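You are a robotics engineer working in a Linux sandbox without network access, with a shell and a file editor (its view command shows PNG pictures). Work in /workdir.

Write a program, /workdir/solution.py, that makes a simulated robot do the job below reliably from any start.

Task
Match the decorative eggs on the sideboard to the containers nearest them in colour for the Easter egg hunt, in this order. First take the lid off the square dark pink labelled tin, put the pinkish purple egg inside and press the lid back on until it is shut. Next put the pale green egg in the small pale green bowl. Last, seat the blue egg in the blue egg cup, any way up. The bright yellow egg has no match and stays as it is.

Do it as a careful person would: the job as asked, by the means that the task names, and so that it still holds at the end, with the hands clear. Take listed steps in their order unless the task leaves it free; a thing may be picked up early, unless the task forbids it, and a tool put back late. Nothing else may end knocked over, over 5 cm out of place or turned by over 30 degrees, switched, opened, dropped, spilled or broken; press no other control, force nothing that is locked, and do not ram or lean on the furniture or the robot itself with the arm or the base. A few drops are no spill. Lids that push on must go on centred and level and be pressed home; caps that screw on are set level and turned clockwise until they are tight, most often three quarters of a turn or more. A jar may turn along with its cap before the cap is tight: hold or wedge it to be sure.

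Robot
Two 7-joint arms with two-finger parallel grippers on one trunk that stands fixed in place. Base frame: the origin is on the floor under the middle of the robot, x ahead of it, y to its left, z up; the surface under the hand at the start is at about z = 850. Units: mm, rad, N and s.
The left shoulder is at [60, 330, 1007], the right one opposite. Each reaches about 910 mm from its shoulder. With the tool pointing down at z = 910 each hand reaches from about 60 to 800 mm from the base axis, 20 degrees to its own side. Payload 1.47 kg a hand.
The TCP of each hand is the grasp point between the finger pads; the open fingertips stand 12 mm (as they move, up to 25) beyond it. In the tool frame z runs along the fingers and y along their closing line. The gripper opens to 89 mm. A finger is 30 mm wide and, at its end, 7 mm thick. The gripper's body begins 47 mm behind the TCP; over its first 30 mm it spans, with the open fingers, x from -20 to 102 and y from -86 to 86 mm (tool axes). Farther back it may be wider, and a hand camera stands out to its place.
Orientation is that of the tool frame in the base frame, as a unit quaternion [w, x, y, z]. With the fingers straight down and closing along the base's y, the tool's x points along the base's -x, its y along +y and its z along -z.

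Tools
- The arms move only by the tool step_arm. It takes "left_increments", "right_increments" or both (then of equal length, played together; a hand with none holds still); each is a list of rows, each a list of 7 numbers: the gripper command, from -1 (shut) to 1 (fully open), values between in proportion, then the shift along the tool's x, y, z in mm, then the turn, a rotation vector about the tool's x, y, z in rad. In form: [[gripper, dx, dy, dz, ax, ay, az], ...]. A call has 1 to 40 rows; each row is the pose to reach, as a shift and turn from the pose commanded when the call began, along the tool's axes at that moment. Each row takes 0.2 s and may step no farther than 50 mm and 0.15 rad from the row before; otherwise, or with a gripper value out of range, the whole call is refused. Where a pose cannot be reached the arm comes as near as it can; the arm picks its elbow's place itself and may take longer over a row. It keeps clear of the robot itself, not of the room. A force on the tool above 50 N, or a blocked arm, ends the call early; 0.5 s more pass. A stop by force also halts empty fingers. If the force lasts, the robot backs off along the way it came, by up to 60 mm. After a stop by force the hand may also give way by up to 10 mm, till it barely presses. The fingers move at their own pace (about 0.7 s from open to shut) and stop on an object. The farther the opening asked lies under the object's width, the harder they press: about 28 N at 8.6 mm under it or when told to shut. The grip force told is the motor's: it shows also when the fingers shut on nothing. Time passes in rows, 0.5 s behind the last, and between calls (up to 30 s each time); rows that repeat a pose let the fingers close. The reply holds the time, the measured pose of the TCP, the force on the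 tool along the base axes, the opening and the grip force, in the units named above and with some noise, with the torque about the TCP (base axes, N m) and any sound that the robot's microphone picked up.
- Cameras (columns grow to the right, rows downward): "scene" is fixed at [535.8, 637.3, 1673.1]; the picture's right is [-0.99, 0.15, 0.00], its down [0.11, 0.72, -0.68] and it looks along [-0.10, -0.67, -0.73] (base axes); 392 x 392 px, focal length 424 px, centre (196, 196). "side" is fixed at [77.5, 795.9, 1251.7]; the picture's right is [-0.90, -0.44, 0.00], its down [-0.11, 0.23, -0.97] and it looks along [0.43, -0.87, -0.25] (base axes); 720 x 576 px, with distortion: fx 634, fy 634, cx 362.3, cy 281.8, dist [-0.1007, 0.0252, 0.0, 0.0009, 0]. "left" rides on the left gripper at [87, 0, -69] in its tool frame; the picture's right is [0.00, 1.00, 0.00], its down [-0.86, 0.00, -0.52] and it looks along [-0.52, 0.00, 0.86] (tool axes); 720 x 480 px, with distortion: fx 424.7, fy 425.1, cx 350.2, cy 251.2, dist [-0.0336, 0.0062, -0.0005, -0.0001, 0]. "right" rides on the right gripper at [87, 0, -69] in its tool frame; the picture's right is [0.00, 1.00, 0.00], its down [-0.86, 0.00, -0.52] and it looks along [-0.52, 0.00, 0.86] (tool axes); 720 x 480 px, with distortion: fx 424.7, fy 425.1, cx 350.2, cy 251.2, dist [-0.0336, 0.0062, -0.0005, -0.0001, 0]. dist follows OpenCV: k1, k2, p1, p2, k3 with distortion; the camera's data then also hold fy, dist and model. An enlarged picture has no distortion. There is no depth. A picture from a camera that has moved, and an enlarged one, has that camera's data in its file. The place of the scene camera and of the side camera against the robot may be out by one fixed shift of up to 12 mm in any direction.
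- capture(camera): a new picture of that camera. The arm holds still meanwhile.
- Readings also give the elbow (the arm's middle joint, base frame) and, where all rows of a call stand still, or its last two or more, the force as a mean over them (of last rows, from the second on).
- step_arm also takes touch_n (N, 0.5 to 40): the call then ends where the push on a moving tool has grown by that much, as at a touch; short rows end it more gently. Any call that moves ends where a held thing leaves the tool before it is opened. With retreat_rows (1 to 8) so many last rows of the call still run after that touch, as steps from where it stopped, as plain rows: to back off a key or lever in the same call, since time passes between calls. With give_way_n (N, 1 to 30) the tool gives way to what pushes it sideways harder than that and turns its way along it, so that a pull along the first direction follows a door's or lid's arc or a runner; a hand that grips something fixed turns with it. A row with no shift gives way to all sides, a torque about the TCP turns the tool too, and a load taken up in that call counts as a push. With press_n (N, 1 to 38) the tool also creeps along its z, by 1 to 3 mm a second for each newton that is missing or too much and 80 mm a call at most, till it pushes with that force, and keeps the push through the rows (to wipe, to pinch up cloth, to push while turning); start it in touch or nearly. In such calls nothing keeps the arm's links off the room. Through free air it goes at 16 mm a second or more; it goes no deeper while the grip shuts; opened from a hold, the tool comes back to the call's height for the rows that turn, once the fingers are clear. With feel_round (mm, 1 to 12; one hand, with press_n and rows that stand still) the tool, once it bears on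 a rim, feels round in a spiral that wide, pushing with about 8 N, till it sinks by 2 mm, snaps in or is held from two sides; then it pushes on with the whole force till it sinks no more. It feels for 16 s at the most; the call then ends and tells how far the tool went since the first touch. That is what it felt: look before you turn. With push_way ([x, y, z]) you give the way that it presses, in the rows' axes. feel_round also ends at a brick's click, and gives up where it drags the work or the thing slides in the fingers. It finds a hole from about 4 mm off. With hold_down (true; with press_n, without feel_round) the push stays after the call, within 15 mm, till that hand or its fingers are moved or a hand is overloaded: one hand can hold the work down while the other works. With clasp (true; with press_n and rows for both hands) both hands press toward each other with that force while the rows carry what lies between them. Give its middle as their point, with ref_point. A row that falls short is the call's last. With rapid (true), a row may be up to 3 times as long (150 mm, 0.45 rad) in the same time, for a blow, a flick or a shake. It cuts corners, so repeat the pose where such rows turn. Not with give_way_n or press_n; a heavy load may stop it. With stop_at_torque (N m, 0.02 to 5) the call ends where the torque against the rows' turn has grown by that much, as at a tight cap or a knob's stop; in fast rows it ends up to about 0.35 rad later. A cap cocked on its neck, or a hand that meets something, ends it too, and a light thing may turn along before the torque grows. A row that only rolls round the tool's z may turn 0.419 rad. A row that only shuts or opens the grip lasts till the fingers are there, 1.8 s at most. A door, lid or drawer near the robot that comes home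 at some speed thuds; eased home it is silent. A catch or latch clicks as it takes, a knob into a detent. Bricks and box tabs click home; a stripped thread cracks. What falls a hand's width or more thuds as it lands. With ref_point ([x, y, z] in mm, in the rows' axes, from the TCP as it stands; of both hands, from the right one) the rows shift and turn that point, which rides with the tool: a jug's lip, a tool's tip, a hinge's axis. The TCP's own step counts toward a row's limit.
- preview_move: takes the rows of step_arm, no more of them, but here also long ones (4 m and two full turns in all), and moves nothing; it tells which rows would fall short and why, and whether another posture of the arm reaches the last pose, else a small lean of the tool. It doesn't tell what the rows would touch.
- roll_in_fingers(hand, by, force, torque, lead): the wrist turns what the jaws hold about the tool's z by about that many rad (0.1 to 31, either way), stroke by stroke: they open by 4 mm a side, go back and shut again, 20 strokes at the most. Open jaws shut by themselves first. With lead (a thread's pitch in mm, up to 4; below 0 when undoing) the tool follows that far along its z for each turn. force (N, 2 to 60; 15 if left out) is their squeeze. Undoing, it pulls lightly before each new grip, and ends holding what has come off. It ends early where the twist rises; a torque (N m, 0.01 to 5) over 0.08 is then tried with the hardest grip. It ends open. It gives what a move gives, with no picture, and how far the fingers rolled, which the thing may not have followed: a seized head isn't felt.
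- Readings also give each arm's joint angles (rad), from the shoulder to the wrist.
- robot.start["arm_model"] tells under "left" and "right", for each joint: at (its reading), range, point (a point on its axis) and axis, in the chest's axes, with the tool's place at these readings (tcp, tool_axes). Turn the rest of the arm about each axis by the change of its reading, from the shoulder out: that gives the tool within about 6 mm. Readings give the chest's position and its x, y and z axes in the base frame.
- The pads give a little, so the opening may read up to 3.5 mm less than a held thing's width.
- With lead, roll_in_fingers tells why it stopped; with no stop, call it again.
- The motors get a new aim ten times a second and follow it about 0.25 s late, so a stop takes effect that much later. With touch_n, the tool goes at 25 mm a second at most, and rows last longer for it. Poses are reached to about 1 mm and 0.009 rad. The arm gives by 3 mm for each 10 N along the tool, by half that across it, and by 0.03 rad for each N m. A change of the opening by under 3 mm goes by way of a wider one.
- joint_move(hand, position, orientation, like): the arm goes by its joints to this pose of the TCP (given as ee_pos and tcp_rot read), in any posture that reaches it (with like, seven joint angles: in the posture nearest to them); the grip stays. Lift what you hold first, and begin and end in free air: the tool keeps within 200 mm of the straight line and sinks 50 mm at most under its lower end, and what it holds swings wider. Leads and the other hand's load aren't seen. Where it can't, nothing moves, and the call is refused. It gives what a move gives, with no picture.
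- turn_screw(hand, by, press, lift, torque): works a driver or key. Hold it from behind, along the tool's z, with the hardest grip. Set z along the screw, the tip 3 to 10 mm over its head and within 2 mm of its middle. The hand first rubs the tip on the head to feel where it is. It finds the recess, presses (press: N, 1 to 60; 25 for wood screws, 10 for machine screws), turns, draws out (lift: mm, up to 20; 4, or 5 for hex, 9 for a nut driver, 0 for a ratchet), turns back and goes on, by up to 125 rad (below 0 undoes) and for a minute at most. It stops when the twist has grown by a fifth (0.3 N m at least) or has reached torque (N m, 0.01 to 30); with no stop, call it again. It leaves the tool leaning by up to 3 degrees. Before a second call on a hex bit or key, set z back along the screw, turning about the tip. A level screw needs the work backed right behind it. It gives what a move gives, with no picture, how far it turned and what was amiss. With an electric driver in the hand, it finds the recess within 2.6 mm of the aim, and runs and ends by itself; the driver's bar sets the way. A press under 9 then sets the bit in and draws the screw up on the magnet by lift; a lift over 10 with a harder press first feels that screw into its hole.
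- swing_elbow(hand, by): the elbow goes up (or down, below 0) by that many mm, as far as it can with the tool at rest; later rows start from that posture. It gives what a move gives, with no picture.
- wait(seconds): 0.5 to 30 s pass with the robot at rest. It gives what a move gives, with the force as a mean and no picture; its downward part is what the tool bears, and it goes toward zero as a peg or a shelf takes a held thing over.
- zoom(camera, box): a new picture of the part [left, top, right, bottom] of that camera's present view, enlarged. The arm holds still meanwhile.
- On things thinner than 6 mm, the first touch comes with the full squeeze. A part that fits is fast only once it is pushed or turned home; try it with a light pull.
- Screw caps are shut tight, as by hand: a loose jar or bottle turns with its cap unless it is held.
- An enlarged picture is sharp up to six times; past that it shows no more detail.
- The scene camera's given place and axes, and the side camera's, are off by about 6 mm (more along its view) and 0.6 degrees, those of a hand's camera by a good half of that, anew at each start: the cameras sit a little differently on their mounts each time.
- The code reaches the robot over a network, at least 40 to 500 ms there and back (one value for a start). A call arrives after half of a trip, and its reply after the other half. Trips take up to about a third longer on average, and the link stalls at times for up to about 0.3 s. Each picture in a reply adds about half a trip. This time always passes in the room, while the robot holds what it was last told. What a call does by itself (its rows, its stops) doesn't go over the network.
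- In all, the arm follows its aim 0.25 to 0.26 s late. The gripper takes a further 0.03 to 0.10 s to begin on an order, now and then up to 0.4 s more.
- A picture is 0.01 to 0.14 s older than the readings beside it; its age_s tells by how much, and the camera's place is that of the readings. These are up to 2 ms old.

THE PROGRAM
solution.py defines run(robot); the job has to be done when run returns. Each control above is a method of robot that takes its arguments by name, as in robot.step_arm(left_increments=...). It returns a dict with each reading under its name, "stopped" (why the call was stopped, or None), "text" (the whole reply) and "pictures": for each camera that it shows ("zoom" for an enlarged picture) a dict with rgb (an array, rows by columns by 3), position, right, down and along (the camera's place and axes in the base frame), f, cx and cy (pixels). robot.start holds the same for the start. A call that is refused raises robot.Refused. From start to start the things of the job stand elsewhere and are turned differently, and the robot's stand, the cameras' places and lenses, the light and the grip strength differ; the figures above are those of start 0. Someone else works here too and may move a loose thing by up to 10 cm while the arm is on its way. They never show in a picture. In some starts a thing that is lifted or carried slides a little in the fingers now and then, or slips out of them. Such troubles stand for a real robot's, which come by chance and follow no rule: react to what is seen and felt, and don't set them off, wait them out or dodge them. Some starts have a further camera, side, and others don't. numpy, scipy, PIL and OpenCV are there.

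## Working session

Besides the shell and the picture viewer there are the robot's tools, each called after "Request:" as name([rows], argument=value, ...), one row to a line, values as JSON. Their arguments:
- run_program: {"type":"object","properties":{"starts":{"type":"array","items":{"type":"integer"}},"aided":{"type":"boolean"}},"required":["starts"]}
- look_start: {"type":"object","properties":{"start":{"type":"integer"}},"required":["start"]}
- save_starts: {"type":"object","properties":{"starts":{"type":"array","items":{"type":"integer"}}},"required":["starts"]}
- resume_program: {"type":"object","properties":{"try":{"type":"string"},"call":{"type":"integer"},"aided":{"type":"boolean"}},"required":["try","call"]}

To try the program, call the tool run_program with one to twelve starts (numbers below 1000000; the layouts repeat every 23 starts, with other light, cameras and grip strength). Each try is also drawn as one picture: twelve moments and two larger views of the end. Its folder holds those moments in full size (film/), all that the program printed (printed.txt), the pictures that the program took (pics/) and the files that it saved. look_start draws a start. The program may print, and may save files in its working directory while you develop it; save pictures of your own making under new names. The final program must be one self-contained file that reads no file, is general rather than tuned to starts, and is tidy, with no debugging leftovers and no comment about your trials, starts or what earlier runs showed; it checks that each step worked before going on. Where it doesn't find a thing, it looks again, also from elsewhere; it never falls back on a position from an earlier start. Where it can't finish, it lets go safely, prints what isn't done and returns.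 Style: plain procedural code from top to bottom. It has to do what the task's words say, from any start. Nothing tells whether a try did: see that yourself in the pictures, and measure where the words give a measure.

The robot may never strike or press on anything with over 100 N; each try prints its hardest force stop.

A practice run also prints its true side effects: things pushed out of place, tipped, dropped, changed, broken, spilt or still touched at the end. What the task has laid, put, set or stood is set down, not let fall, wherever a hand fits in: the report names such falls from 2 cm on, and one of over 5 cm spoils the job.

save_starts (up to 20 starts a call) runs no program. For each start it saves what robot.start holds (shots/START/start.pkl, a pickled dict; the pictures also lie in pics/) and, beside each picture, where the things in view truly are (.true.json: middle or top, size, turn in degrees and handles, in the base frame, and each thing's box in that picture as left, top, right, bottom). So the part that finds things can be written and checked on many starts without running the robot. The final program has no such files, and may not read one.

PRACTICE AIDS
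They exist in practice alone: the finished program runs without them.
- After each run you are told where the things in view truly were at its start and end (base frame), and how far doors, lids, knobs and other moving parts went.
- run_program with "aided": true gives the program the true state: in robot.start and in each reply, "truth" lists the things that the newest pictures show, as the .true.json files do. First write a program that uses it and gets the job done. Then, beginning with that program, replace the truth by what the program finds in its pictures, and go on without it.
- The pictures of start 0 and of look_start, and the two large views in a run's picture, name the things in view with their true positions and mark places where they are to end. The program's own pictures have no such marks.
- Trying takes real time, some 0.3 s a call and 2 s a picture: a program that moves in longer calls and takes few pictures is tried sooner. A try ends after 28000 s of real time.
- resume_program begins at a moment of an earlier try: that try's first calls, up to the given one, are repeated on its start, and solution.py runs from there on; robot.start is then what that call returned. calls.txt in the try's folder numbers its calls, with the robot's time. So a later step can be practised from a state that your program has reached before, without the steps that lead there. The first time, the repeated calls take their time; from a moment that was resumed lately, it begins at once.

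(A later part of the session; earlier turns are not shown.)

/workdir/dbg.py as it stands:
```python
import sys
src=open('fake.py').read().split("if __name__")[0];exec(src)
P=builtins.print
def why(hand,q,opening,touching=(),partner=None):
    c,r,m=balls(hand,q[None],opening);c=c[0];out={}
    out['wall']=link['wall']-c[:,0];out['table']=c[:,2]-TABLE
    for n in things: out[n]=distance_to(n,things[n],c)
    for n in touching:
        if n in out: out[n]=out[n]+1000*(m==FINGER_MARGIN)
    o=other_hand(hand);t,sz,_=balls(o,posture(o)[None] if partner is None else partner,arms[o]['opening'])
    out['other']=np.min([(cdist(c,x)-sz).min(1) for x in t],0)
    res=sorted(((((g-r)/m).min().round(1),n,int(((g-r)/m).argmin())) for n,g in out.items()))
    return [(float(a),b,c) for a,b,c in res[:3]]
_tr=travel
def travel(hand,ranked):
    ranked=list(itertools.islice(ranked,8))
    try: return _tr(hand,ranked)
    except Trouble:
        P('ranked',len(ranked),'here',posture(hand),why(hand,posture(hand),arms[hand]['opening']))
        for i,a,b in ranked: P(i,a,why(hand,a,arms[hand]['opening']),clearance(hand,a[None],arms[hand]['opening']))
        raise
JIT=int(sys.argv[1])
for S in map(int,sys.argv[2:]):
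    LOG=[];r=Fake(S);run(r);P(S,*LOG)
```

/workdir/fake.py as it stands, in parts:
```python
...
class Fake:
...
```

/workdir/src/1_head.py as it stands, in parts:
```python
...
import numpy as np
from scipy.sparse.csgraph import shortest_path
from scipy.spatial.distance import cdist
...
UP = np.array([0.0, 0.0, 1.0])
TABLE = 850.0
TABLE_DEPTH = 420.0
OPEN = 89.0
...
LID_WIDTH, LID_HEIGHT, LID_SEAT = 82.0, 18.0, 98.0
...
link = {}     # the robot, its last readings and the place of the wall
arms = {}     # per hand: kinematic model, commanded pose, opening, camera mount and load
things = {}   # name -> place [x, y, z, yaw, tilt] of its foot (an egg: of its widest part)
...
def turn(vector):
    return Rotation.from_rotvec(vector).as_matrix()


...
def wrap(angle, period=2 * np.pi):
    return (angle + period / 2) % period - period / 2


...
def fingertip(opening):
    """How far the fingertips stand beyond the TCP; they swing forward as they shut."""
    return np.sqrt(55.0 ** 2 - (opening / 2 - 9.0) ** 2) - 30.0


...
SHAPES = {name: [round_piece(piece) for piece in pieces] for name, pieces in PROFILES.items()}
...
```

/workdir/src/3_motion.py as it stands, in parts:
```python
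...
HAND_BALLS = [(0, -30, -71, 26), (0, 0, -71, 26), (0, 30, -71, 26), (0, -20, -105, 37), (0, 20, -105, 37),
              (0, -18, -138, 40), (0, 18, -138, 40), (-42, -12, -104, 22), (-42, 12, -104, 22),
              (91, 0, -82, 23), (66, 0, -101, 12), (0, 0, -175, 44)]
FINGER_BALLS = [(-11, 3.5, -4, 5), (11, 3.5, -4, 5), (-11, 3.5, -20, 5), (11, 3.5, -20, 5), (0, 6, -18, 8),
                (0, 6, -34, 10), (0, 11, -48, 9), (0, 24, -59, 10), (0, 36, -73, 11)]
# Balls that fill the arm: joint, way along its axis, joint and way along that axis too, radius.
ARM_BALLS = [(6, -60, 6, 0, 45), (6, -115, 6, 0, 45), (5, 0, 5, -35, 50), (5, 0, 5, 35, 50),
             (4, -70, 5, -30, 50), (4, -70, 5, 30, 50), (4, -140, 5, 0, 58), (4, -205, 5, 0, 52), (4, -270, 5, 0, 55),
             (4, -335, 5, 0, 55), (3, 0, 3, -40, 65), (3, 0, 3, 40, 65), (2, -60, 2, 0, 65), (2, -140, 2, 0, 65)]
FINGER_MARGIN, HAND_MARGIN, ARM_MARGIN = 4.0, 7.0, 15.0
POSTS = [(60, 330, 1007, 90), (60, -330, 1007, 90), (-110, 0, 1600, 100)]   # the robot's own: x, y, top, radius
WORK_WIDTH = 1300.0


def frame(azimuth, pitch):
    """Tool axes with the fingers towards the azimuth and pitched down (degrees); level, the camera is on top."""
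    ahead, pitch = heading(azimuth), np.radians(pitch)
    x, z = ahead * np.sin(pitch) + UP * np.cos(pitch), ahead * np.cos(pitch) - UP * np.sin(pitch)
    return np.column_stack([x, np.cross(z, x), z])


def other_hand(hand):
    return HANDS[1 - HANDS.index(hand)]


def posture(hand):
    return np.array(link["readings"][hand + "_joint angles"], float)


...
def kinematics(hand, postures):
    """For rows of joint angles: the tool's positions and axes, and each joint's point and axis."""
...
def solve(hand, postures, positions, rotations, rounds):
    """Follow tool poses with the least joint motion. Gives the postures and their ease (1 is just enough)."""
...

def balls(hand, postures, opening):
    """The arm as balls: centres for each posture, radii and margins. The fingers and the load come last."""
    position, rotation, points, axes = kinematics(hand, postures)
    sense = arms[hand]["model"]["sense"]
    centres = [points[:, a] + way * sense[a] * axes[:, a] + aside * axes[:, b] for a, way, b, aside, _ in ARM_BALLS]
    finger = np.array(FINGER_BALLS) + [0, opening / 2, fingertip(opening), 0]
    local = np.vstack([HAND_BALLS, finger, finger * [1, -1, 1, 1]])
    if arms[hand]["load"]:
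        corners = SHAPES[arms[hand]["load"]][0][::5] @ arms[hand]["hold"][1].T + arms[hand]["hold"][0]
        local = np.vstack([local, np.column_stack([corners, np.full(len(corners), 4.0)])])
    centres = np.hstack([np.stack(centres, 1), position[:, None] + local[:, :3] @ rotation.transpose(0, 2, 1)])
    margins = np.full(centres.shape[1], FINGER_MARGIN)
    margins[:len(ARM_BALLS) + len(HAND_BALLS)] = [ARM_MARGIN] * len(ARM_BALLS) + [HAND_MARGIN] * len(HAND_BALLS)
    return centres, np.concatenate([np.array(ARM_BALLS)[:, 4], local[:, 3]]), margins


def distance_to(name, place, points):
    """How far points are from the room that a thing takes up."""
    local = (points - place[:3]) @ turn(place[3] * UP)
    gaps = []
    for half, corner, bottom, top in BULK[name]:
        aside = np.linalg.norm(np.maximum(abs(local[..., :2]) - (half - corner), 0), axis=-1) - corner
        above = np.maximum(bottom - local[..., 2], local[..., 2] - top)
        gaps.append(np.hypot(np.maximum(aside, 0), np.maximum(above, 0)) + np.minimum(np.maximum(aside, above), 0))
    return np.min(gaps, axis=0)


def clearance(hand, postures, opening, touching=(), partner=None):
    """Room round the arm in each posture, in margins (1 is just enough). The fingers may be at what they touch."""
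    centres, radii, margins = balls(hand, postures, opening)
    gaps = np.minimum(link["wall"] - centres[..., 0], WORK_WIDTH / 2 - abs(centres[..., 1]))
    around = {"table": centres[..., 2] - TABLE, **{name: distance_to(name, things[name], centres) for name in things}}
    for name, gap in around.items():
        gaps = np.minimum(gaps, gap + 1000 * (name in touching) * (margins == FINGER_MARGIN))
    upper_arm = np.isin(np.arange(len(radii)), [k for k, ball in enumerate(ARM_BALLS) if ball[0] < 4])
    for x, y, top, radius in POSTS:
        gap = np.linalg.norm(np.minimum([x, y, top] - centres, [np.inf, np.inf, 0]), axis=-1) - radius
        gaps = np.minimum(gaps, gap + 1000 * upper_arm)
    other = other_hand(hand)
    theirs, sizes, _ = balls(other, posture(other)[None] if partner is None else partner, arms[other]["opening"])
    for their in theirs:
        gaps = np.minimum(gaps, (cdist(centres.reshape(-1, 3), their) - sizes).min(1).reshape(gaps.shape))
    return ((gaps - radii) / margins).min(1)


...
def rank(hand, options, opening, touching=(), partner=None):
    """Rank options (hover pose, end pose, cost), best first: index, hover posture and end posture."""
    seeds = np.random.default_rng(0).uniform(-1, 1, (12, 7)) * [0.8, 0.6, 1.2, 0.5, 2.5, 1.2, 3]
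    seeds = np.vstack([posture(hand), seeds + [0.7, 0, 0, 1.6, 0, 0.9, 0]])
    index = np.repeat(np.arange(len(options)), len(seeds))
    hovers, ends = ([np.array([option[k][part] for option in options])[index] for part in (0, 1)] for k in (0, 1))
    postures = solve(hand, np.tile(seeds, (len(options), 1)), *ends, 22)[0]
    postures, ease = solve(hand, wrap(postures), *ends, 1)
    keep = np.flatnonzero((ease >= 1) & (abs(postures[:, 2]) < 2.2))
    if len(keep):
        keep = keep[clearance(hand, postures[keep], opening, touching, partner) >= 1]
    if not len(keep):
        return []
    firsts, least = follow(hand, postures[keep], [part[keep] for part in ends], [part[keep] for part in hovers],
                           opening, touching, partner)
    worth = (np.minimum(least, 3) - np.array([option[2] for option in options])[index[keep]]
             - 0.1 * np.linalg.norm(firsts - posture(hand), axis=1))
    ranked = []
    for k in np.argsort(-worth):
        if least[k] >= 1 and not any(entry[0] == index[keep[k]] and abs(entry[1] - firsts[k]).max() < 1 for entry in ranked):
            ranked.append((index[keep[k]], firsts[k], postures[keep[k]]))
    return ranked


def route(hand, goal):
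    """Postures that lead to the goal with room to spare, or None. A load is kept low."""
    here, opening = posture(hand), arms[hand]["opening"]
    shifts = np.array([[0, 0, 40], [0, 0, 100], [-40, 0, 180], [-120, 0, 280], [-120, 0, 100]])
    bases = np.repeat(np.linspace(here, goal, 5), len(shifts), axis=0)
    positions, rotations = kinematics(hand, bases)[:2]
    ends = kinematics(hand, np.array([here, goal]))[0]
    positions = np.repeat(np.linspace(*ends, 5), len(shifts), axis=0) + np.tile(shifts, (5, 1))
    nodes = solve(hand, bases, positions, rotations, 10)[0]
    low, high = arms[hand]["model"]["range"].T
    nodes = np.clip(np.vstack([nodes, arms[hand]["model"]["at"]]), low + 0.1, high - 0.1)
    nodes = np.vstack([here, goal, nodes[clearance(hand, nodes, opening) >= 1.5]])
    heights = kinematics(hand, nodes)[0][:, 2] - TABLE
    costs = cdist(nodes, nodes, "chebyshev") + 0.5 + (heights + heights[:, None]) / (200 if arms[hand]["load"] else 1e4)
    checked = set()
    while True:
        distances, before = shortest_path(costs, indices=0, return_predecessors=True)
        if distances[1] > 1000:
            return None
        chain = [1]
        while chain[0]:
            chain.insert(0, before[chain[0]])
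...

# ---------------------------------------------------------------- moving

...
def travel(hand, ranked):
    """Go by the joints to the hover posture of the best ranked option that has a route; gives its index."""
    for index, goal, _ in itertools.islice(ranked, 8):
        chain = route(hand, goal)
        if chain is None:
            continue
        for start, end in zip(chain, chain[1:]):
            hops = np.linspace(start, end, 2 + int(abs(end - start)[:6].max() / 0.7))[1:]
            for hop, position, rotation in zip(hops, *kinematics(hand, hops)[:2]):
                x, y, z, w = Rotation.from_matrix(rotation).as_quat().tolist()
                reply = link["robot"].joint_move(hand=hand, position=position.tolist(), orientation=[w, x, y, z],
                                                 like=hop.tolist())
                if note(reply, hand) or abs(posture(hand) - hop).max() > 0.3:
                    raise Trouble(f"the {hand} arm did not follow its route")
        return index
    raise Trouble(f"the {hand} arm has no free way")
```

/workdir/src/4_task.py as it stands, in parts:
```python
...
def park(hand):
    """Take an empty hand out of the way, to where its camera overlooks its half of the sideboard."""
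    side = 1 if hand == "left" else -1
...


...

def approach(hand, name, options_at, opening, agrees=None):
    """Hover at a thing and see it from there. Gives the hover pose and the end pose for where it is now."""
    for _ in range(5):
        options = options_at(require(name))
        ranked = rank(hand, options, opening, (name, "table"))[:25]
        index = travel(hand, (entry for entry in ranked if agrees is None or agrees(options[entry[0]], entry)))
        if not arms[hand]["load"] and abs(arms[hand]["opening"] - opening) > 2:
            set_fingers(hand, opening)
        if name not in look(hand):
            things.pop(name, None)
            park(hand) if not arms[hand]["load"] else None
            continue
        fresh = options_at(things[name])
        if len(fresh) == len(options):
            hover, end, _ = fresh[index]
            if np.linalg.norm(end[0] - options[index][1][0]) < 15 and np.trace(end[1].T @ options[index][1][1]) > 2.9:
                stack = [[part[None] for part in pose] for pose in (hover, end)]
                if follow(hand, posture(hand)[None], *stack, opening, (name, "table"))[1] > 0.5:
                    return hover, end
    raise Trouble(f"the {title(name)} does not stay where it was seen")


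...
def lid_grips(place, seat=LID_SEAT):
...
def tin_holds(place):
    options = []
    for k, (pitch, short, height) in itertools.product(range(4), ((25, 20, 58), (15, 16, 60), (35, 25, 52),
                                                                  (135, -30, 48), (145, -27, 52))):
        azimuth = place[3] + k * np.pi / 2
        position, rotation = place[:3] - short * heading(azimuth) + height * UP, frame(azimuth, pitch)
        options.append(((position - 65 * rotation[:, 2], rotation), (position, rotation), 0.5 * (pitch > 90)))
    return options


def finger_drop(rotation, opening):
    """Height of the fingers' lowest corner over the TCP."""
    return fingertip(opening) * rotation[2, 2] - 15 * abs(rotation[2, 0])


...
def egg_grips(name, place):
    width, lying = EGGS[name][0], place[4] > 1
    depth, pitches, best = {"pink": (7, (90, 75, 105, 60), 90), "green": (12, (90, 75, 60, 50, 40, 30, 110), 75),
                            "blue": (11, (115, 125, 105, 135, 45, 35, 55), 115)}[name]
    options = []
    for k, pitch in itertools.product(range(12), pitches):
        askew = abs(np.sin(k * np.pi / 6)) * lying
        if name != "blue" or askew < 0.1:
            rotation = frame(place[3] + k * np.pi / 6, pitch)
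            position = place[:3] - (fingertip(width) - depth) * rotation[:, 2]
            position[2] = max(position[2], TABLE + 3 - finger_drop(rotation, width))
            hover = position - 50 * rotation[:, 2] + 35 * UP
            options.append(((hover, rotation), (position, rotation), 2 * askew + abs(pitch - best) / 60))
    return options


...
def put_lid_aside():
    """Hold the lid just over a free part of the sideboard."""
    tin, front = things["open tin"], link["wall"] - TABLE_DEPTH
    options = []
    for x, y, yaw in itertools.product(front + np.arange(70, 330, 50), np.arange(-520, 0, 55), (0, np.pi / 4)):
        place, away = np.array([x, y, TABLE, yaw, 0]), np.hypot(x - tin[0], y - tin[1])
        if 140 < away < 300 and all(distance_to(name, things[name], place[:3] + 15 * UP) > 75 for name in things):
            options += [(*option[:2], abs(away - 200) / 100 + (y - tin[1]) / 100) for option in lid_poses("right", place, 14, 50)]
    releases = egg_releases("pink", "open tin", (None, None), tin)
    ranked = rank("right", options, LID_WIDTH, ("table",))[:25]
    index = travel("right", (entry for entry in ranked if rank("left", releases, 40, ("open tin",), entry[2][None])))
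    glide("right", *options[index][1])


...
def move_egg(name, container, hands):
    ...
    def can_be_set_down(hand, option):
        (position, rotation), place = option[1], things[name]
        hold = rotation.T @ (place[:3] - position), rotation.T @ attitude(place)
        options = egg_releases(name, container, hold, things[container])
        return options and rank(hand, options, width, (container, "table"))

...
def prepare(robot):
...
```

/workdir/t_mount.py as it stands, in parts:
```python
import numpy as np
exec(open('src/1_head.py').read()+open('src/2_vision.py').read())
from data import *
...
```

View /workdir/view/a.jpg

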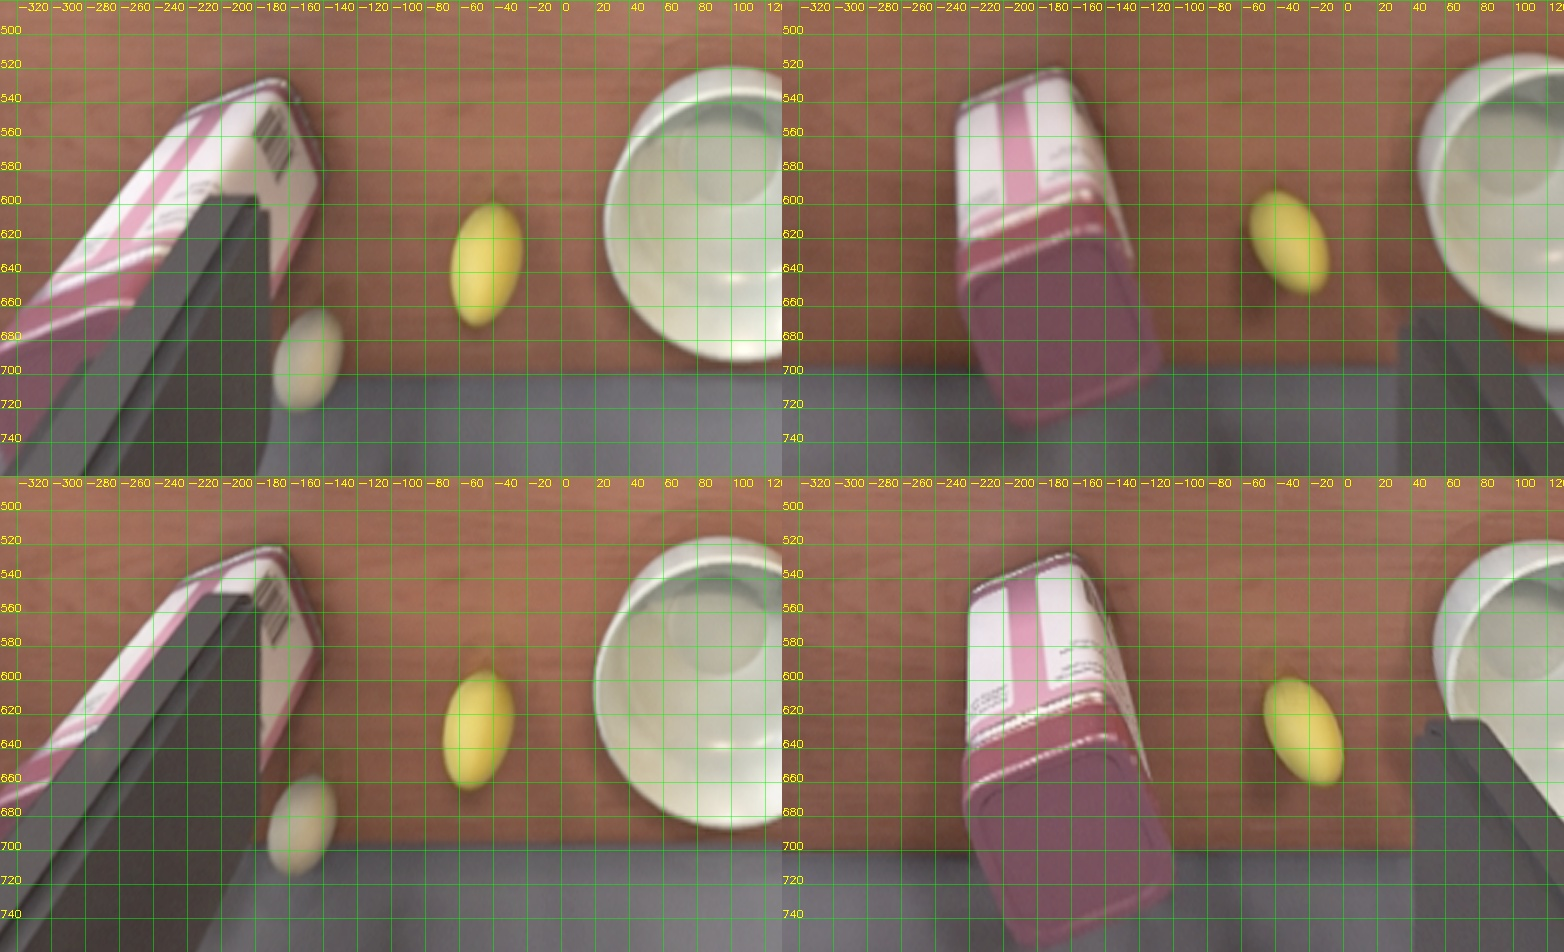

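```bash
cd /workdir; python3 - <<'E'
import re
def sub(f,a,b):
    s=open(f).read();assert a in s,(f,a);open(f,'w').write(s.replace(a,b))
sub('src/1_head.py','TABLE_DEPTH = 420.0','TABLE_DEPTH = 460.0')
sub('fake.py','705+','748+');sub('fake.py','-420+','-460+')
s=open('src/3_motion.py').read()
a=s.index("def route(");b=s.index("    heights = kinematics")
s=s[:a]+'''def route(hand, goal):
    """Postures that lead to the goal with room to spare, or None. A load is kept low."""
    here, opening, model = posture(hand), arms[hand]["opening"], arms[hand]["model"]
    homeward = [0, np.sign(model["point"][0, 1]), 0]
    shifts = np.array([up * UP + np.multiply(aside, homeward) - [back, 0, 0] for up, aside, back in
                       ((40, 0, 0), (100, 0, 0), (180, 0, 40), (280, 0, 120), (30, 100, 0), (120, 120, 0), (220, 200, 80))])
    bases = np.repeat(np.linspace(here, goal, 5), len(shifts), axis=0)
    ends = kinematics(hand, np.array([here, goal]))[0]
    positions = np.repeat(np.linspace(*ends, 5), len(shifts), axis=0) + np.tile(shifts, (5, 1))
    nodes = solve(hand, bases, positions, kinematics(hand, bases)[1], 10)[0]
    nodes = np.vstack([nodes, bases + np.random.default_rng(0).normal(0, 0.3, bases.shape)])
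    nodes = np.clip(nodes, model["range"][:, 0] + 0.1, model["range"][:, 1] - 0.1)
    nodes = np.vstack([here, goal, nodes[clearance(hand, nodes, opening) >= 2]])
'''+s[b:]
s=s.replace("ranked.append((index[keep[k]], firsts[k], postures[keep[k]]))","ranked.append((index[keep[k]], firsts[k], postures[keep[k]], worth[k]))")
s=s.replace("best first: index, hover posture and end posture.","best first: index, hover posture, end posture, worth.")
s=s.replace("for index, goal, _ in itertools.islice(ranked, 8):","for index, goal, _, _ in ranked[:8]:")
s=s.replace('''def route(hand''','''def rank_with_sequel(ranked, sequel):
    """Rank anew by what can follow: the sequel of an entry gives the ranked options of the next move."""
    pairs = list(itertools.islice(((entry, after) for entry in ranked[:40] for after in sequel(entry)[:1]), 8))
    return [entry for entry, after in sorted(pairs, key=lambda pair: -pair[0][3] - pair[1][3])]


def route(hand''')
open('src/3_motion.py','w').write(s)
f='src/4_task.py'
sub(f,'''        ranked = rank(hand, options, opening, (name, "table"))[:25]
        index = travel(hand, (entry for entry in ranked if agrees is None or agrees(options[entry[0]], entry)))
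''','''        ranked = rank(hand, options, opening, (name, "table"))
        if sequel:
            ranked = rank_with_sequel(ranked, lambda entry: sequel(options[entry[0]], entry))
        index = travel(hand, ranked)
''')
sub(f,"opening, agrees=None","opening, sequel=None")
sub(f,'''    ranked = rank("right", options, LID_WIDTH, ("table",))[:25]
    index = travel("right", (entry for entry in ranked if rank("left", releases, 40, ("open tin",), entry[2][None])))
''','''    index = travel("right", rank_with_sequel(rank("right", options, LID_WIDTH, ("table",)),
                                             lambda entry: rank("left", releases, 40, ("open tin",), entry[2][None])))
''')
sub('dbg.py','for i,a,b in','for i,a,b,_ in')
E
export OMP_NUM_THREADS=1; python3 fake.py 0 $(seq 0 11) > /tmp/a.txt & python3 fake.py 0 $(seq 12 22) > /tmp/b.txt; wait; cat /tmp/a.txt /tmp/b.txt | cut -c1-230
```

```text
0 9s 84 41 shut :r-80/100 pink:l-90/90 open :l145/90 open :r-170/100 green:l-60/60 bowl:l-30/75 blue:l-90/115 cup:l-90/25
1 8s 83 40 shut :r-89/90 pink:l-90/90 open :l-44/90 open :r-89/90 green:l-30/75 bowl:l-0/75 blue:l-90/115 cup:l-90/25
2 5s 52 27 shut :r-68/100 pink:l-90/90 open :l-23/75 open :r112/100 !! Trying to put the green egg in the bowl: the left arm has no free way !! Not done: put the green egg in the bowl; seat the blue egg in the egg cup
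3 9s 82 39 shut :r-83/100 pink:l-90/90 open :l-128/90 open :r-173/100 green:l-150/75 bowl:l-90/75 blue:l-90/115 cup:l-120/25
4 5s 40 20 shut :r-93/100 pink:l-90/90 open :l-48/82 !! Trying to press the lid back on: the right arm has no free way !! Not done: press the lid back on; put the green egg in the bowl; seat the blue egg in the egg cup
5 8s 80 37 shut :r-8/100 pink:l-90/90 open :l-53/90 open :r82/100 green:l-90/60 bowl:l-60/65 blue:l-90/105 cup:l-0/15
6 9s 89 46 shut :r-119/100 pink:l-90/90 open :l106/98 open :r-119/100 green:l-120/40 bowl:l-60/75 blue:l-90/115 cup:l180/25
7 8s 85 42 shut :r-54/100 pink:l-90/90 open :l-99/75 open :r-144/100 green:l-60/50 bowl:l-60/75 blue:l-90/125 cup:l-150/35
8 2s 1 1 !! Trying to take the lid off the tin: the right arm has no free way !! Not done: take the lid off the tin; put the pink egg in the tin; press the lid back on; put the green egg in the bowl; seat the blue egg in the egg c
9 9s 83 40 shut :r-117/100 pink:l-90/90 open :l-162/90 open :r-117/100 green:l-90/50 bowl:l-90/75 blue:l-90/115 cup:l-120/25
10 8s 80 37 shut :r-148/110 pink:l-90/90 open :l167/90 open :r122/110 green:l-30/60 bowl:l-0/75 blue:l-90/115 cup:l-90/25
11 10s 85 42 shut :r17/110 pink:l-90/90 open :l-118/90 open :r17/110 green:l-90/50 bowl:l-90/75 blue:l-90/115 cup:l-90/25
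12 6s 38 18 shut :r-139/100 pink:l-90/90 open :l-94/90 !! Trying to press the lid back on: the right arm has no free way !! Not done: press the lid back on; put the green egg in the bowl; seat the blue egg in the egg cup
13 9s 85 42 shut :r-96/100 pink:l-90/90 open :l-141/90 open :r-96/100 green:l-120/75 bowl:l-90/75 blue:l-90/115 cup:l-90/25
14 9s 78 35 shut :r-95/90 pink:l-90/90 open :l-50/82 open :r-95/90 green:l-30/75 bowl:l-0/75 blue:l-90/115 cup:l-150/25
15 10s 79 36 shut :r-159/90 pink:l-90/90 open :l-24/90 open :r-159/90 green:l-60/75 bowl:l-60/75 blue:l-90/115 cup:l-150/25
16 4s 18 9 shut :r7/90 !! Trying to take the lid off the tin: the right arm has no free way !! Not done: take the lid off the tin; put the pink egg in the tin; press the lid back on; put the green egg in the bowl; seat the blue eg
17 11s 80 37 shut :r-127/100 pink:l-90/90 open :l-172/90 open :r143/100 green:l-90/75 bowl:l-60/65 blue:l-90/115 cup:l-150/25
18 10s 82 39 shut :r-20/100 pink:l-90/90 open :l-65/90 open :r160/100 green:l-90/60 bowl:l-90/75 blue:l-90/115 cup:l-60/25
19 9s 79 36 shut :r-111/100 pink:l-90/90 open :l-156/90 open :r69/100 green:l-90/60 bowl:l-90/75 blue:l-90/105 cup:l-150/15
20 12s 83 40 shut :r-152/100 pink:l-90/90 open :l-107/90 open :r-62/100 green:l-120/75 bowl:l-120/75 blue:l-90/115 cup:l-150/25
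21 9s 82 39 shut :r-82/90 pink:l-90/90 open :l143/105 open :r8/90 green:l180/75 bowl:l-60/75 blue:l-90/115 cup:l-30/25
22 8s 83 40 shut :r-24/100 pink:l-90/90 open :l-69/90 open :r66/100 green:l90/110 bowl:l60/75 blue:l90/105 cup:l-60/15
```

```bash
cd /workdir; export OMP_NUM_THREADS=1; python3 dbg.py 0 4 12 16 8 | cut -c1-200; cat > dbg2.py <<'E'
import sys
exec(open('dbg.py').read().split("JIT=int")[0])
def init(s):
    global S,JIT,LOG
    S=s;JIT=0;LOG=[];r=Fake(s);prepare(r);park('left');park('right');return r
def explain(hand,options,opening,touching,partner=None):
    seeds = np.random.default_rng(1).uniform(-1, 1, (60, 7)) * [1.2, 0.9, 1.8, 0.8, 3, 1.5, 3]+[0.7, 0, 0, 1.6, 0, 0.9, 0]
    for i,o in enumerate(options):
        q=solve(hand,seeds,*o[1],30)[0];q,e=solve(hand,wrap(q),*o[1],1);R=o[1][1];h=np.cross(R[:,1],UP)
        az=np.degrees(np.arctan2(-h[1],-h[0]));pitch=np.degrees(np.arctan2(-R[2,2],R[2,0]))
        k=(e>0)&(abs(q[:,2])<2.2)
        if not k.any(): continue
        c=np.minimum(clearance(hand,q[k],opening,touching,partner),e[k]);j=c.argmax()
        if c[j]>-1:P(i,round(az),round(pitch),'ease',e[k][j].round(1),'min',c[j].round(1),why(hand,q[k][j],opening,touching,partner)[:2])
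init(2);P('green L');explain('left',egg_grips('green',things['green']),59,('green','table'))
P('green R');explain('right',egg_grips('green',things['green']),59,('green','table'))
init(8);P('tin L');explain('left',tin_holds(things['shut tin']),89,('shut tin',))
P('lid R');explain('right',lid_grips(things['shut tin']),89,('shut tin',))
E
python3 dbg2.py | cut -c1-130
```

```text
ranked 8 here [-1.13 -0.36  0.57  2.5   0.39  0.83  2.32] [(1.4, 'lamp', 22), (15.0, 'table', 47), (15.4, 'open tin', 3)]
0 [-0.61 -0.38  0.67  2.19  0.42  1.26  1.51] [(4.5, 'lamp', 1), (9.1, 'open tin', 47), (15.6, 'table', 13)] [4.55]
0 [ 0.63 -0.32 -0.41  2.21  0.04  1.17  1.84] [(4.5, 'lamp', 1), (9.1, 'open tin', 47), (15.8, 'table', 13)] [4.55]
1 [-0.42 -0.14  0.6   2.    0.12  1.43  0.2 ] [(5.0, 'lamp', 2), (9.1, 'open tin', 47), (16.2, 'table', 13)] [5.04]
1 [ 0.98 -0.16 -0.71  2.   -0.04  1.43  0.35] [(4.2, 'lamp', 2), (9.1, 'open tin', 47), (16.2, 'table', 13)] [4.2]
2 [ 0.   -0.22  0.31  2.11 -0.1   1.3  -1.18] [(8.1, 'lamp', 2), (9.1, 'open tin', 47), (16.1, 'table', 13)] [8.12]
2 [ 1.63 -0.5  -1.06  2.08 -0.57  1.47 -0.77] [(6.0, 'lamp', 2), (9.1, 'open tin', 47), (15.1, 'table', 13)] [5.95]
3 [ 0.68 -0.41 -0.35  2.32 -0.23  1.06 -2.64] [(7.7, 'lamp', 2), (9.1, 'open tin', 47), (15.5, 'table', 13)] [7.65]
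1 [ 2.07  0.33 -2.    1.99  0.31  1.48  0.02] [(5.7, 'lamp', 1), (9.1, 'open tin', 47), (15.8, 'table', 13)] [5.71]
4 shut :r-93/100 pink:l-90/90 open :l-48/82 !! Trying to press the lid back on: the right arm has no free way !! Not done: press the lid back on; put the green egg in the bowl; seat the blue egg in th
ranked 5 here [-0.13 -0.52 -0.38  2.64 -0.03  0.94  1.91] [(1.3, 'lamp', 21), (15.0, 'table', 13), (15.3, 'open tin', 3)]
0 [ 0.12 -0.74  0.18  2.56  0.21  1.17  2.62] [(7.3, 'lamp', 0), (9.1, 'open tin', 46), (13.6, 'table', 13)] [7.28]
2 [ 0.68 -0.44 -0.21  2.29 -0.13  1.46 -0.19] [(5.8, 'lamp', 2), (9.1, 'open tin', 46), (15.4, 'table', 13)] [5.84]
3 [ 1.15 -0.71 -0.48  2.44 -0.49  1.39 -1.41] [(7.4, 'lamp', 2), (9.1, 'open tin', 46), (13.9, 'table', 13)] [5.04]
3 [ 0.05 -0.67  0.36  2.47  0.06  1.25 -1.96] [(9.1, 'open tin', 46), (9.4, 'lamp', 0), (14.1, 'table', 13)] [9.05]
1 [ 0.49 -0.53 -0.17  2.38  0.08  1.35  1.18] [(2.2, 'lamp', 23), (9.1, 'open tin', 46), (14.9, 'table', 13)] [2.18]
12 shut :r-139/100 pink:l-90/90 open :l-94/90 !! Trying to press the lid back on: the right arm has no free way !! Not done: press the lid back on; put the green egg in the bowl; seat the blue egg in 
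ranked 0 here [ 0.44 -0.44 -0.23  2.32 -0.1   1.25  0.15] [(4.4, 'lamp', 2), (8.1, 'open tin', 45), (15.4, 'table', 13)]
16 shut :r7/90 !! Trying to take the lid off the tin: the right arm has no free way !! Not done: take the lid off the tin; put the pink egg in the tin; press the lid back on; put the green egg in the 
ranked 0 here [ 1.25 -0.44 -0.49  1.57 -0.22  1.96 -2.42] [(15.3, 'lamp', 0), (15.4, 'table', 13), (21.5, 'other', 0)]
8 !! Trying to take the lid off the tin: the right arm has no free way !! Not done: take the lid off the tin; put the pink egg in the tin; press the lid back on; put the green egg in the bowl; seat th
green L
green R
tin L
0 -143 25 ease 1.5 min 1.5 [(2.5, 'shut tin', 15), (3.7, 'cup', 10)]
1 -143 15 ease 1.1 min 1.1 [(1.5, 'bowl', 5), (1.6, 'green', 0)]
2 -143 35 ease 1.9 min 1.9 [(2.3, 'shut tin', 15), (4.6, 'cup', 10)]
3 -143 135 ease 2.2 min 1.9 [(1.9, 'shut tin', 15), (2.7, 'table', 23)]
4 -143 145 ease 1.7 min 0.2 [(0.2, 'table', 23), (2.6, 'shut tin', 15)]
5 -53 25 ease 3.6 min 2.5 [(2.5, 'shut tin', 15), (2.6, 'table', 3)]
6 -53 15 ease 4.4 min 1.4 [(1.4, 'table', 3), (2.4, 'teapot', 11)]
7 -53 35 ease 2.5 min 2.3 [(2.3, 'shut tin', 15), (7.9, 'table', 22)]
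10 37 25 ease 1.5 min 1.5 [(2.5, 'shut tin', 15), (5.6, 'table', 11)]
11 37 15 ease 1.0 min 0.9 [(2.5, 'shut tin', 15), (3.5, 'table', 21)]
12 37 35 ease 1.9 min 1.9 [(2.3, 'shut tin', 15), (4.5, 'table', 11)]
13 37 135 ease 2.1 min 1.9 [(1.9, 'shut tin', 15), (2.7, 'table', 23)]
14 37 145 ease 1.8 min 0.2 [(0.2, 'table', 23), (2.6, 'shut tin', 15)]
18 127 135 ease 2.0 min 1.9 [(1.9, 'shut tin', 15), (2.7, 'table', 23)]
19 127 145 ease 1.8 min 0.2 [(0.2, 'table', 23), (2.6, 'shut tin', 15)]
lid R
0 -143 60 ease 4.9 min 4.5 [(4.5, 'shut tin', 14), (6.9, 'lamp', 0)]
1 -143 70 ease 5.3 min 5.2 [(5.2, 'shut tin', 14), (5.9, 'lamp', 0)]
2 -143 80 ease 5.2 min 5.0 [(5.0, 'lamp', 0), (5.7, 'shut tin', 14)]
3 -143 90 ease 6.0 min 4.5 [(4.5, 'lamp', 0), (5.9, 'shut tin', 14)]
4 -143 100 ease 4.5 min 4.3 [(4.3, 'lamp', 0), (5.7, 'shut tin', 16)]
5 -143 110 ease 4.9 min 4.5 [(4.5, 'lamp', 0), (5.2, 'shut tin', 16)]
6 -143 120 ease 4.5 min 4.5 [(4.5, 'shut tin', 14), (4.9, 'lamp', 0)]
7 -53 60 ease 5.4 min 4.5 [(4.5, 'shut tin', 14), (7.4, 'lamp', 23)]
8 -53 70 ease 5.6 min 4.7 [(4.7, 'lamp', 23), (5.2, 'shut tin', 16)]
9 -53 80 ease 5.7 min 2.3 [(2.3, 'lamp', 23), (5.7, 'shut tin', 14)]
10 -53 90 ease 4.7 min 1.2 [(1.2, 'lamp', 23), (5.9, 'shut tin', 14)]
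11 -53 100 ease 5.4 min 2.1 [(2.1, 'lamp', 0), (5.7, 'shut tin', 14)]
12 -53 110 ease 5.3 min -0.6 [(-0.6, 'lamp', 1), (5.2, 'shut tin', 14)]
14 37 60 ease 4.6 min 4.5 [(4.5, 'shut tin', 14), (4.9, 'lamp', 0)]
15 37 70 ease 5.0 min 4.5 [(4.5, 'lamp', 0), (5.2, 'shut tin', 14)]
16 37 80 ease 4.6 min 4.3 [(4.3, 'lamp', 0), (5.7, 'shut tin', 14)]
17 37 90 ease 4.8 min 4.5 [(4.5, 'lamp', 0), (5.9, 'shut tin', 14)]
18 37 100 ease 5.7 min 5.0 [(5.0, 'lamp', 0), (5.7, 'shut tin', 14)]
19 37 110 ease 5.5 min 5.2 [(5.2, 'shut tin', 14), (5.9, 'lamp', 0)]
20 37 120 ease 4.5 min 4.5 [(4.5, 'shut tin', 14), (5.1, 'lamp', 2)]
22 127 70 ease 1.6 min -0.6 [(-0.6, 'lamp', 1), (5.2, 'shut tin', 14)]
23 127 80 ease 3.5 min 2.1 [(2.1, 'lamp', 0), (5.7, 'shut tin', 14)]
24 127 90 ease 5.1 min 4.5 [(4.5, 'lamp', 0), (5.9, 'shut tin', 15)]
25 127 100 ease 5.7 min 5.7 [(5.7, 'shut tin', 14), (5.9, 'lamp', 2)]
26 127 110 ease 5.6 min 5.2 [(5.2, 'shut tin', 16), (7.8, 'lamp', 2)]
27 127 120 ease 5.5 min 4.5 [(4.5, 'shut tin', 16), (9.6, 'lamp', 2)]
```

```bash
cd /workdir; python3 - <<'E'
def sub(f,a,b):
    s=open(f).read();assert a in s,(f,a);open(f,'w').write(s.replace(a,b))
s=open('src/3_motion.py').read()
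a=s.index("def balls(");b=s.index("def distance_to(")
s=s[:a]+'''def hand_balls(hand, positions, rotations, opening):
    """The hand and its load as balls: centres for each pose, radii and margins."""
    finger = np.array(FINGER_BALLS) + [0, opening / 2, fingertip(opening), 0]
    local = np.vstack([HAND_BALLS, finger, finger * [1, -1, 1, 1]])
    if arms[hand]["load"]:
        corners = SHAPES[arms[hand]["load"]][0][::5] @ arms[hand]["hold"][1].T + arms[hand]["hold"][0]
        local = np.vstack([local, np.column_stack([corners, np.full(len(corners), 4.0)])])
    margins = np.where(np.arange(len(local)) < len(HAND_BALLS), HAND_MARGIN, FINGER_MARGIN)
    return positions[:, None] + local[:, :3] @ rotations.transpose(0, 2, 1), local[:, 3], margins


def arm_balls(hand, postures, opening):
    """The whole arm as balls: centres for each posture, radii and margins."""
    positions, rotations, points, axes = kinematics(hand, postures)
    sense = arms[hand]["model"]["sense"]
    arm = [points[:, a] + way * sense[a] * axes[:, a] + aside * axes[:, b] for a, way, b, aside, _ in ARM_BALLS]
    centres, radii, margins = hand_balls(hand, positions, rotations, opening)
    return (np.hstack([centres, np.stack(arm, 1)]), np.append(radii, np.array(ARM_BALLS)[:, 4]),
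            np.append(margins, np.full(len(arm), ARM_MARGIN)))


'''+s[b:]
a=s.index("def clearance(");b=s.index("def rank_with_sequel(")
s=s[:a]+'''def clearance(hand, balls, touching=(), partner=None):
    """Room round each set of balls, in margins (1 is just enough). The fingers may be at what they are touching.

    The other arm counts as it stands, or in all the postures given as partner.
    """
    centres, radii, margins = balls
    gaps = np.minimum(link["wall"] - centres[..., 0], WORK_WIDTH / 2 - abs(centres[..., 1]))
    around = {"table": centres[..., 2] - TABLE, **{name: distance_to(name, things[name], centres) for name in things}}
    for name, gap in around.items():
        gaps = np.minimum(gaps, gap + 1000 * (name in touching) * (margins == FINGER_MARGIN))
    for x, y, top, radius in POSTS:
        gap = np.linalg.norm(np.minimum([x, y, top] - centres, [np.inf, np.inf, 0]), axis=-1) - radius
        gaps = np.minimum(gaps, gap + 1000 * (radii == UPPER_ARM))
    other = other_hand(hand)
    theirs, sizes, _ = arm_balls(other, posture(other)[None] if partner is None else partner, arms[other]["opening"])
    for their in theirs:
        gaps = np.minimum(gaps, (cdist(centres.reshape(-1, 3), their) - sizes).min(1).reshape(gaps.shape))
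    return ((gaps - radii) / margins).min(1)


def follow(hand, postures, start, end, opening, touching, partner=None):
    """Simulate straight moves between poses. Gives the last postures and the least ease or clearance."""
    (positions, rotations), least = start, np.inf
    turns = Rotation.from_matrix(rotations.transpose(0, 2, 1) @ end[1]).as_rotvec()
    count = 2 + int(max(np.linalg.norm(end[0] - positions, axis=1).max() / 30, abs(turns).max() / 0.15))
    for share in np.linspace(0, 1, count):
        postures, ease = solve(hand, postures, positions + share * (end[0] - positions),
                               rotations @ turn(share * turns), 4)
        room = clearance(hand, arm_balls(hand, postures, opening), touching, partner)
        least = np.minimum(least, np.minimum(ease, room))
    return postures, least


def rank(hand, options, opening, touching=(), partner=None):
    """Rank options (hover pose, end pose, cost), best first: index, hover posture, end posture, worth."""
    if not options:
        return []
    hovers, ends = ([np.array([option[k][part] for option in options]) for part in (0, 1)] for k in (0, 1))
    costs, model = np.array([option[2] for option in options]), arms[hand]["model"]
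    room = np.minimum(*(clearance(hand, hand_balls(hand, *poses, opening), touching, partner) for poses in (hovers, ends)))
    stretch = np.linalg.norm(ends[0] - WRIST * ends[1][..., 2] - model["point"][0] - model["chest"], axis=1)
    room = np.minimum(room, (STRETCH - stretch) / 15)
    seeds = np.random.default_rng(0).uniform(-1, 1, (20, 7)) * [0.8, 0.6, 1.2, 0.5, 2.5, 1.2, 3]
    seeds = np.vstack([posture(hand), seeds + [0.7, 0, 0, 1.6, 0, 0.9, 0]])
    order = [k for k in np.argsort(costs - np.minimum(room, AMPLE)) if room[k] >= 1]
    ranked = []
    while order and not ranked:
        index, order = np.repeat(order[:50], len(seeds)), order[50:]
        goals = [part[index] for part in ends]
        postures = solve(hand, np.tile(seeds, (len(index) // len(seeds), 1)), *goals, 22)[0]
        postures, ease = solve(hand, wrap(postures), *goals, 1)
        keep = (ease >= 1) & (abs(postures[:, 2]) < 2.2)
        if not keep.any():
            continue
        index, postures = index[keep], postures[keep]
        firsts, least = follow(hand, postures, [part[index] for part in ends], [part[index] for part in hovers],
                               opening, touching, partner)
        worth = np.minimum(least, AMPLE) - costs[index] - 0.1 * np.linalg.norm(firsts - posture(hand), axis=1)
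        for k in np.argsort(-worth):
            alike = [abs(entry[1] - firsts[k]).max() < 1 for entry in ranked if entry[0] == index[k]]
            if least[k] >= 1 and len(alike) < 2 and not any(alike):
                ranked.append((index[k], firsts[k], postures[k], worth[k]))
    return ranked


'''+s[b:]
s=s.replace("for entry in ranked[:40] for","for entry in ranked for")
a=s.index("def route(");b=s.index("# ---------------------------------------------------------------- moving")
s=s[:a]+'''def route(hand, goal):
    """Postures that lead to the goal with room to spare, or None. A load is kept low."""
    here, opening, (low, high) = posture(hand), arms[hand]["opening"], arms[hand]["model"]["range"].T
    chance = np.random.default_rng(0)
    shares = np.clip(chance.uniform(-0.4, 1.4, (120, 1)), 0, 1)
    sizes = chance.uniform(0.1, 1, shares.shape)
    bases, ends = here + shares * (goal - here), kinematics(hand, np.array([here, goal]))[0]
    positions = ends[0] + shares * (ends[1] - ends[0]) + sizes * chance.normal([-70, 0, 170], 90, (len(shares), 3))
    nodes = solve(hand, bases, positions, kinematics(hand, bases)[1], 10)[0]
    nodes = np.clip(nodes + sizes ** 2 * chance.normal(0, 0.15, nodes.shape), low + 0.1, high - 0.1)
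    nodes = np.vstack([here, goal, nodes[clearance(hand, arm_balls(hand, nodes, opening)) >= AMPLE]])
    heights = (kinematics(hand, nodes)[0][:, 2] - TABLE) / (200 if arms[hand]["load"] else 2000)
    costs = cdist(nodes, nodes, "chebyshev") + 0.5 + heights + heights[:, None]
    checked = set()
    while len(checked) < 500:
        distances, before = dijkstra(costs, indices=0, return_predecessors=True)
        if distances[1] > 1000:
            break
        chain = [1]
        while chain[0]:
            chain.insert(0, before[chain[0]])
        fresh = [leg for leg in zip(chain, chain[1:]) if leg not in checked]
        if not fresh:
            return nodes[chain]
        for a, b in fresh:
            checked.update([(a, b), (b, a)])
            way = np.linspace(nodes[a], nodes[b], 4 + int(abs(nodes[a] - nodes[b]).max() / 0.03))
            room = clearance(hand, arm_balls(hand, way, opening))
            wanted = min(AMPLE + 1, room[0], room[-1])
            blocked = room.min() < min(2.0, 0.8 * wanted, wanted - 0.1)
            costs[a, b] = costs[b, a] = costs[a, b] + (1000 if blocked else max(0, wanted - room.min()))
    return None


'''+s[b:]
s=s.replace("FINGER_MARGIN, HAND_MARGIN, ARM_MARGIN = 4.0, 7.0, 15.0\n","FINGER_MARGIN, HAND_MARGIN, ARM_MARGIN = 4.0, 7.0, 15.0\nAMPLE = 3.0                       # so many margins of room are all that a move needs\nWRIST, STRETCH = 247.0, 735.0     # the wrist's way behind the TCP, and its greatest way from the shoulder\n")
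s=s.replace("(3, 0, 3, -40, 65), (3, 0, 3, 40, 65), (2, -60, 2, 0, 65), (2, -140, 2, 0, 65)]","(3, 0, 3, -40, UPPER_ARM), (3, 0, 3, 40, UPPER_ARM),\n             (2, -60, 2, 0, UPPER_ARM), (2, -140, 2, 0, UPPER_ARM)]")
s=s.replace("# Balls that fill the arm:","UPPER_ARM = 65.0\n# Balls that fill the arm:")
open('src/3_motion.py','w').write(s)
sub('src/1_head.py','import shortest_path','import dijkstra')
f='src/4_task.py'
sub(f,'''    depth, pitches, best = {"pink": (7, (90, 75, 105, 60), 90), "green": (12, (90, 75, 60, 50, 40, 30, 110), 75),
                            "blue": (11, (115, 125, 105, 135, 45, 35, 55), 115)}[name]
    options = []
    for k, pitch in itertools.product(range(12), pitches):
        askew = abs(np.sin(k * np.pi / 6)) * lying
        if name != "blue" or askew < 0.1:
            rotation = frame(place[3] + k * np.pi / 6, pitch)
''','''    depth, best = {"pink": (7, 90), "green": (12, 75), "blue": (11, 115)}[name]
    options = []
    for k, pitch, roll in itertools.product(range(24), range(best % 10 + 20, 146, 10), (0, 0.25, -0.25)):
        askew = abs(np.sin(k * np.pi / 12)) * lying
        if name != "blue" or askew < 0.3:
            rotation = frame(place[3] + k * np.pi / 12, pitch) @ turn([roll, 0, 0])
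''')
sub(f,"2 * askew + abs(pitch - best) / 60))","2 * askew + abs(pitch - best) / 60 + 4 * abs(roll)))")
sub(f,"- 15 * abs(rotation[2, 0])","- 15 * abs(rotation[2, 0]) - (opening / 2 + 10) * abs(rotation[2, 1])")
sub(f,"return options and rank(hand","return rank(hand")
sub(f,"front + np.arange(70, 330, 50), np.arange(-520, 0, 55), (0, np.pi / 4))","front + np.arange(55, 350, 35), np.arange(-540, 0, 35), np.arange(3) * np.pi / 6)")
sub(f,"(15, 16, 60), (35, 25, 52),","(15, 16, 60), (8, 16, 68), (35, 25, 52),")
sub('dbg.py','balls(','arm_balls(');sub('dbg.py',"clearance(hand,a[None],arms[hand]['opening'])","clearance(hand,arm_balls(hand,a[None],arms[hand]['opening']))")
sub('dbg2.py','clearance(hand,q[k],opening,','clearance(hand,arm_balls(hand,q[k],opening),')
E
cat > fk_all.sh <<'E'
export OMP_NUM_THREADS=1; python3 fake.py $1 $(seq 0 11) > /tmp/a.txt & python3 fake.py $1 $(seq 12 22) > /tmp/b.txt; wait; cat /tmp/a.txt /tmp/b.txt | sed 's/!! Not done.*//' | cut -c1-230
E
bash fk_all.sh 0
```

```text
0 10s 82 39 shut :r-80/90 pink:l-90/90 open :l145/90 open :r-80/90 green:l-60/65 bowl:l-30/75 blue:l-90/115 cup:l-90/25
1 9s 83 40 shut :r-89/90 pink:l-90/90 open :l-134/90 open :r-89/90 green:l-45/75 bowl:l-0/75 blue:l-90/115 cup:l-90/25
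2 6s 8 3 shut :r22/90 !! Trying to take the lid off the tin: the left arm has no free way 
3 12s 84 41 shut :r-83/100 pink:l-90/90 open :l-128/90 open :r-83/100 green:l-150/75 bowl:l-90/75 blue:l-90/115 cup:l-120/25
4 10s 85 42 shut :r-93/100 pink:l-90/90 open :l-48/82 open :r-93/100 green:l-60/65 bowl:l-30/75 blue:l-90/115 cup:l-60/25
5 10s 80 37 shut :r-8/90 pink:l-90/90 open :l-53/90 open :r-8/90 green:l-90/65 bowl:l-60/65 blue:l-90/105 cup:l-0/15
6 1s 18 9 shut :r-119/90 !! Trying to take the lid off the tin: the right arm has no free way 
7 9s 86 43 shut :r-54/100 pink:l-90/90 open :l-99/75 open :r-144/100 green:l-60/45 bowl:l-60/75 blue:l-75/115 cup:l-150/25
8 1s 1 1 !! Trying to take the lid off the tin: the right arm has no free way 
9 11s 76 33 shut :r-117/100 pink:l-90/90 open :l-162/90 open :r-117/100 green:l-120/45 bowl:l-120/75 blue:l-90/115 cup:l-120/25
10 10s 80 37 shut :r-148/110 pink:l-90/90 open :l167/90 open :r122/110 green:l-15/55 bowl:l60/75 blue:l-90/115 cup:l-90/25
11 10s 83 40 shut :r-73/90 pink:l-90/90 open :l-28/90 open :r17/90 green:l-60/65 bowl:l-30/75 blue:l-90/115 cup:l-90/25
12 11s 79 36 shut :r-139/100 pink:l-90/90 open :l-94/90 open :r-139/100 green:l-105/65 bowl:l-90/75 blue:l-84/116 cup:l-150/25
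13 11s 82 39 shut :r-96/100 pink:l-90/90 open :l-141/90 open :r-96/100 green:l-135/75 bowl:l-90/75 blue:l-90/115 cup:l-90/25
14 10s 79 36 shut :r-5/90 pink:l-90/90 open :l-50/82 open :r-5/90 green:l-45/75 bowl:l-30/75 blue:l-90/115 cup:l-150/25
15 9s 77 34 shut :r-159/90 pink:l-90/90 open :l-24/90 open :r-159/90 green:l-105/75 bowl:l-90/75 blue:l-90/115 cup:l-150/25
16 11s 84 41 shut :r7/90 pink:l-90/90 open :l142/105 open :r7/90 green:l-120/75 bowl:l-90/75 blue:l-90/115 cup:l180/25
17 1s 17 8 shut :r-127/90 !! Trying to take the lid off the tin: the right arm has no free way 
18 13s 81 38 shut :r-20/90 pink:l-90/90 open :l-65/90 open :r-20/90 green:l-90/65 bowl:l-90/75 blue:l-90/115 cup:l-60/25
19 10s 77 34 shut :r-111/90 pink:l-90/90 open :l-156/90 open :r-111/90 green:l-75/65 bowl:l-60/75 blue:l-90/105 cup:l-150/15
20 12s 80 37 shut :r-152/100 pink:l-90/90 open :l-107/90 open :r118/100 green:l-120/75 bowl:l-120/75 blue:l-90/115 cup:l-150/25
21 10s 83 40 shut :r-82/100 pink:l-90/90 open :l-127/90 open :r-172/100 green:l180/75 bowl:l-60/75 blue:l-90/115 cup:l-30/25
22 10s 84 41 shut :r-24/90 pink:l-90/90 open :l-69/90 open :r-24/90 green:l-105/35 bowl:l-90/75 blue:l90/105 cup:l-60/15
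```

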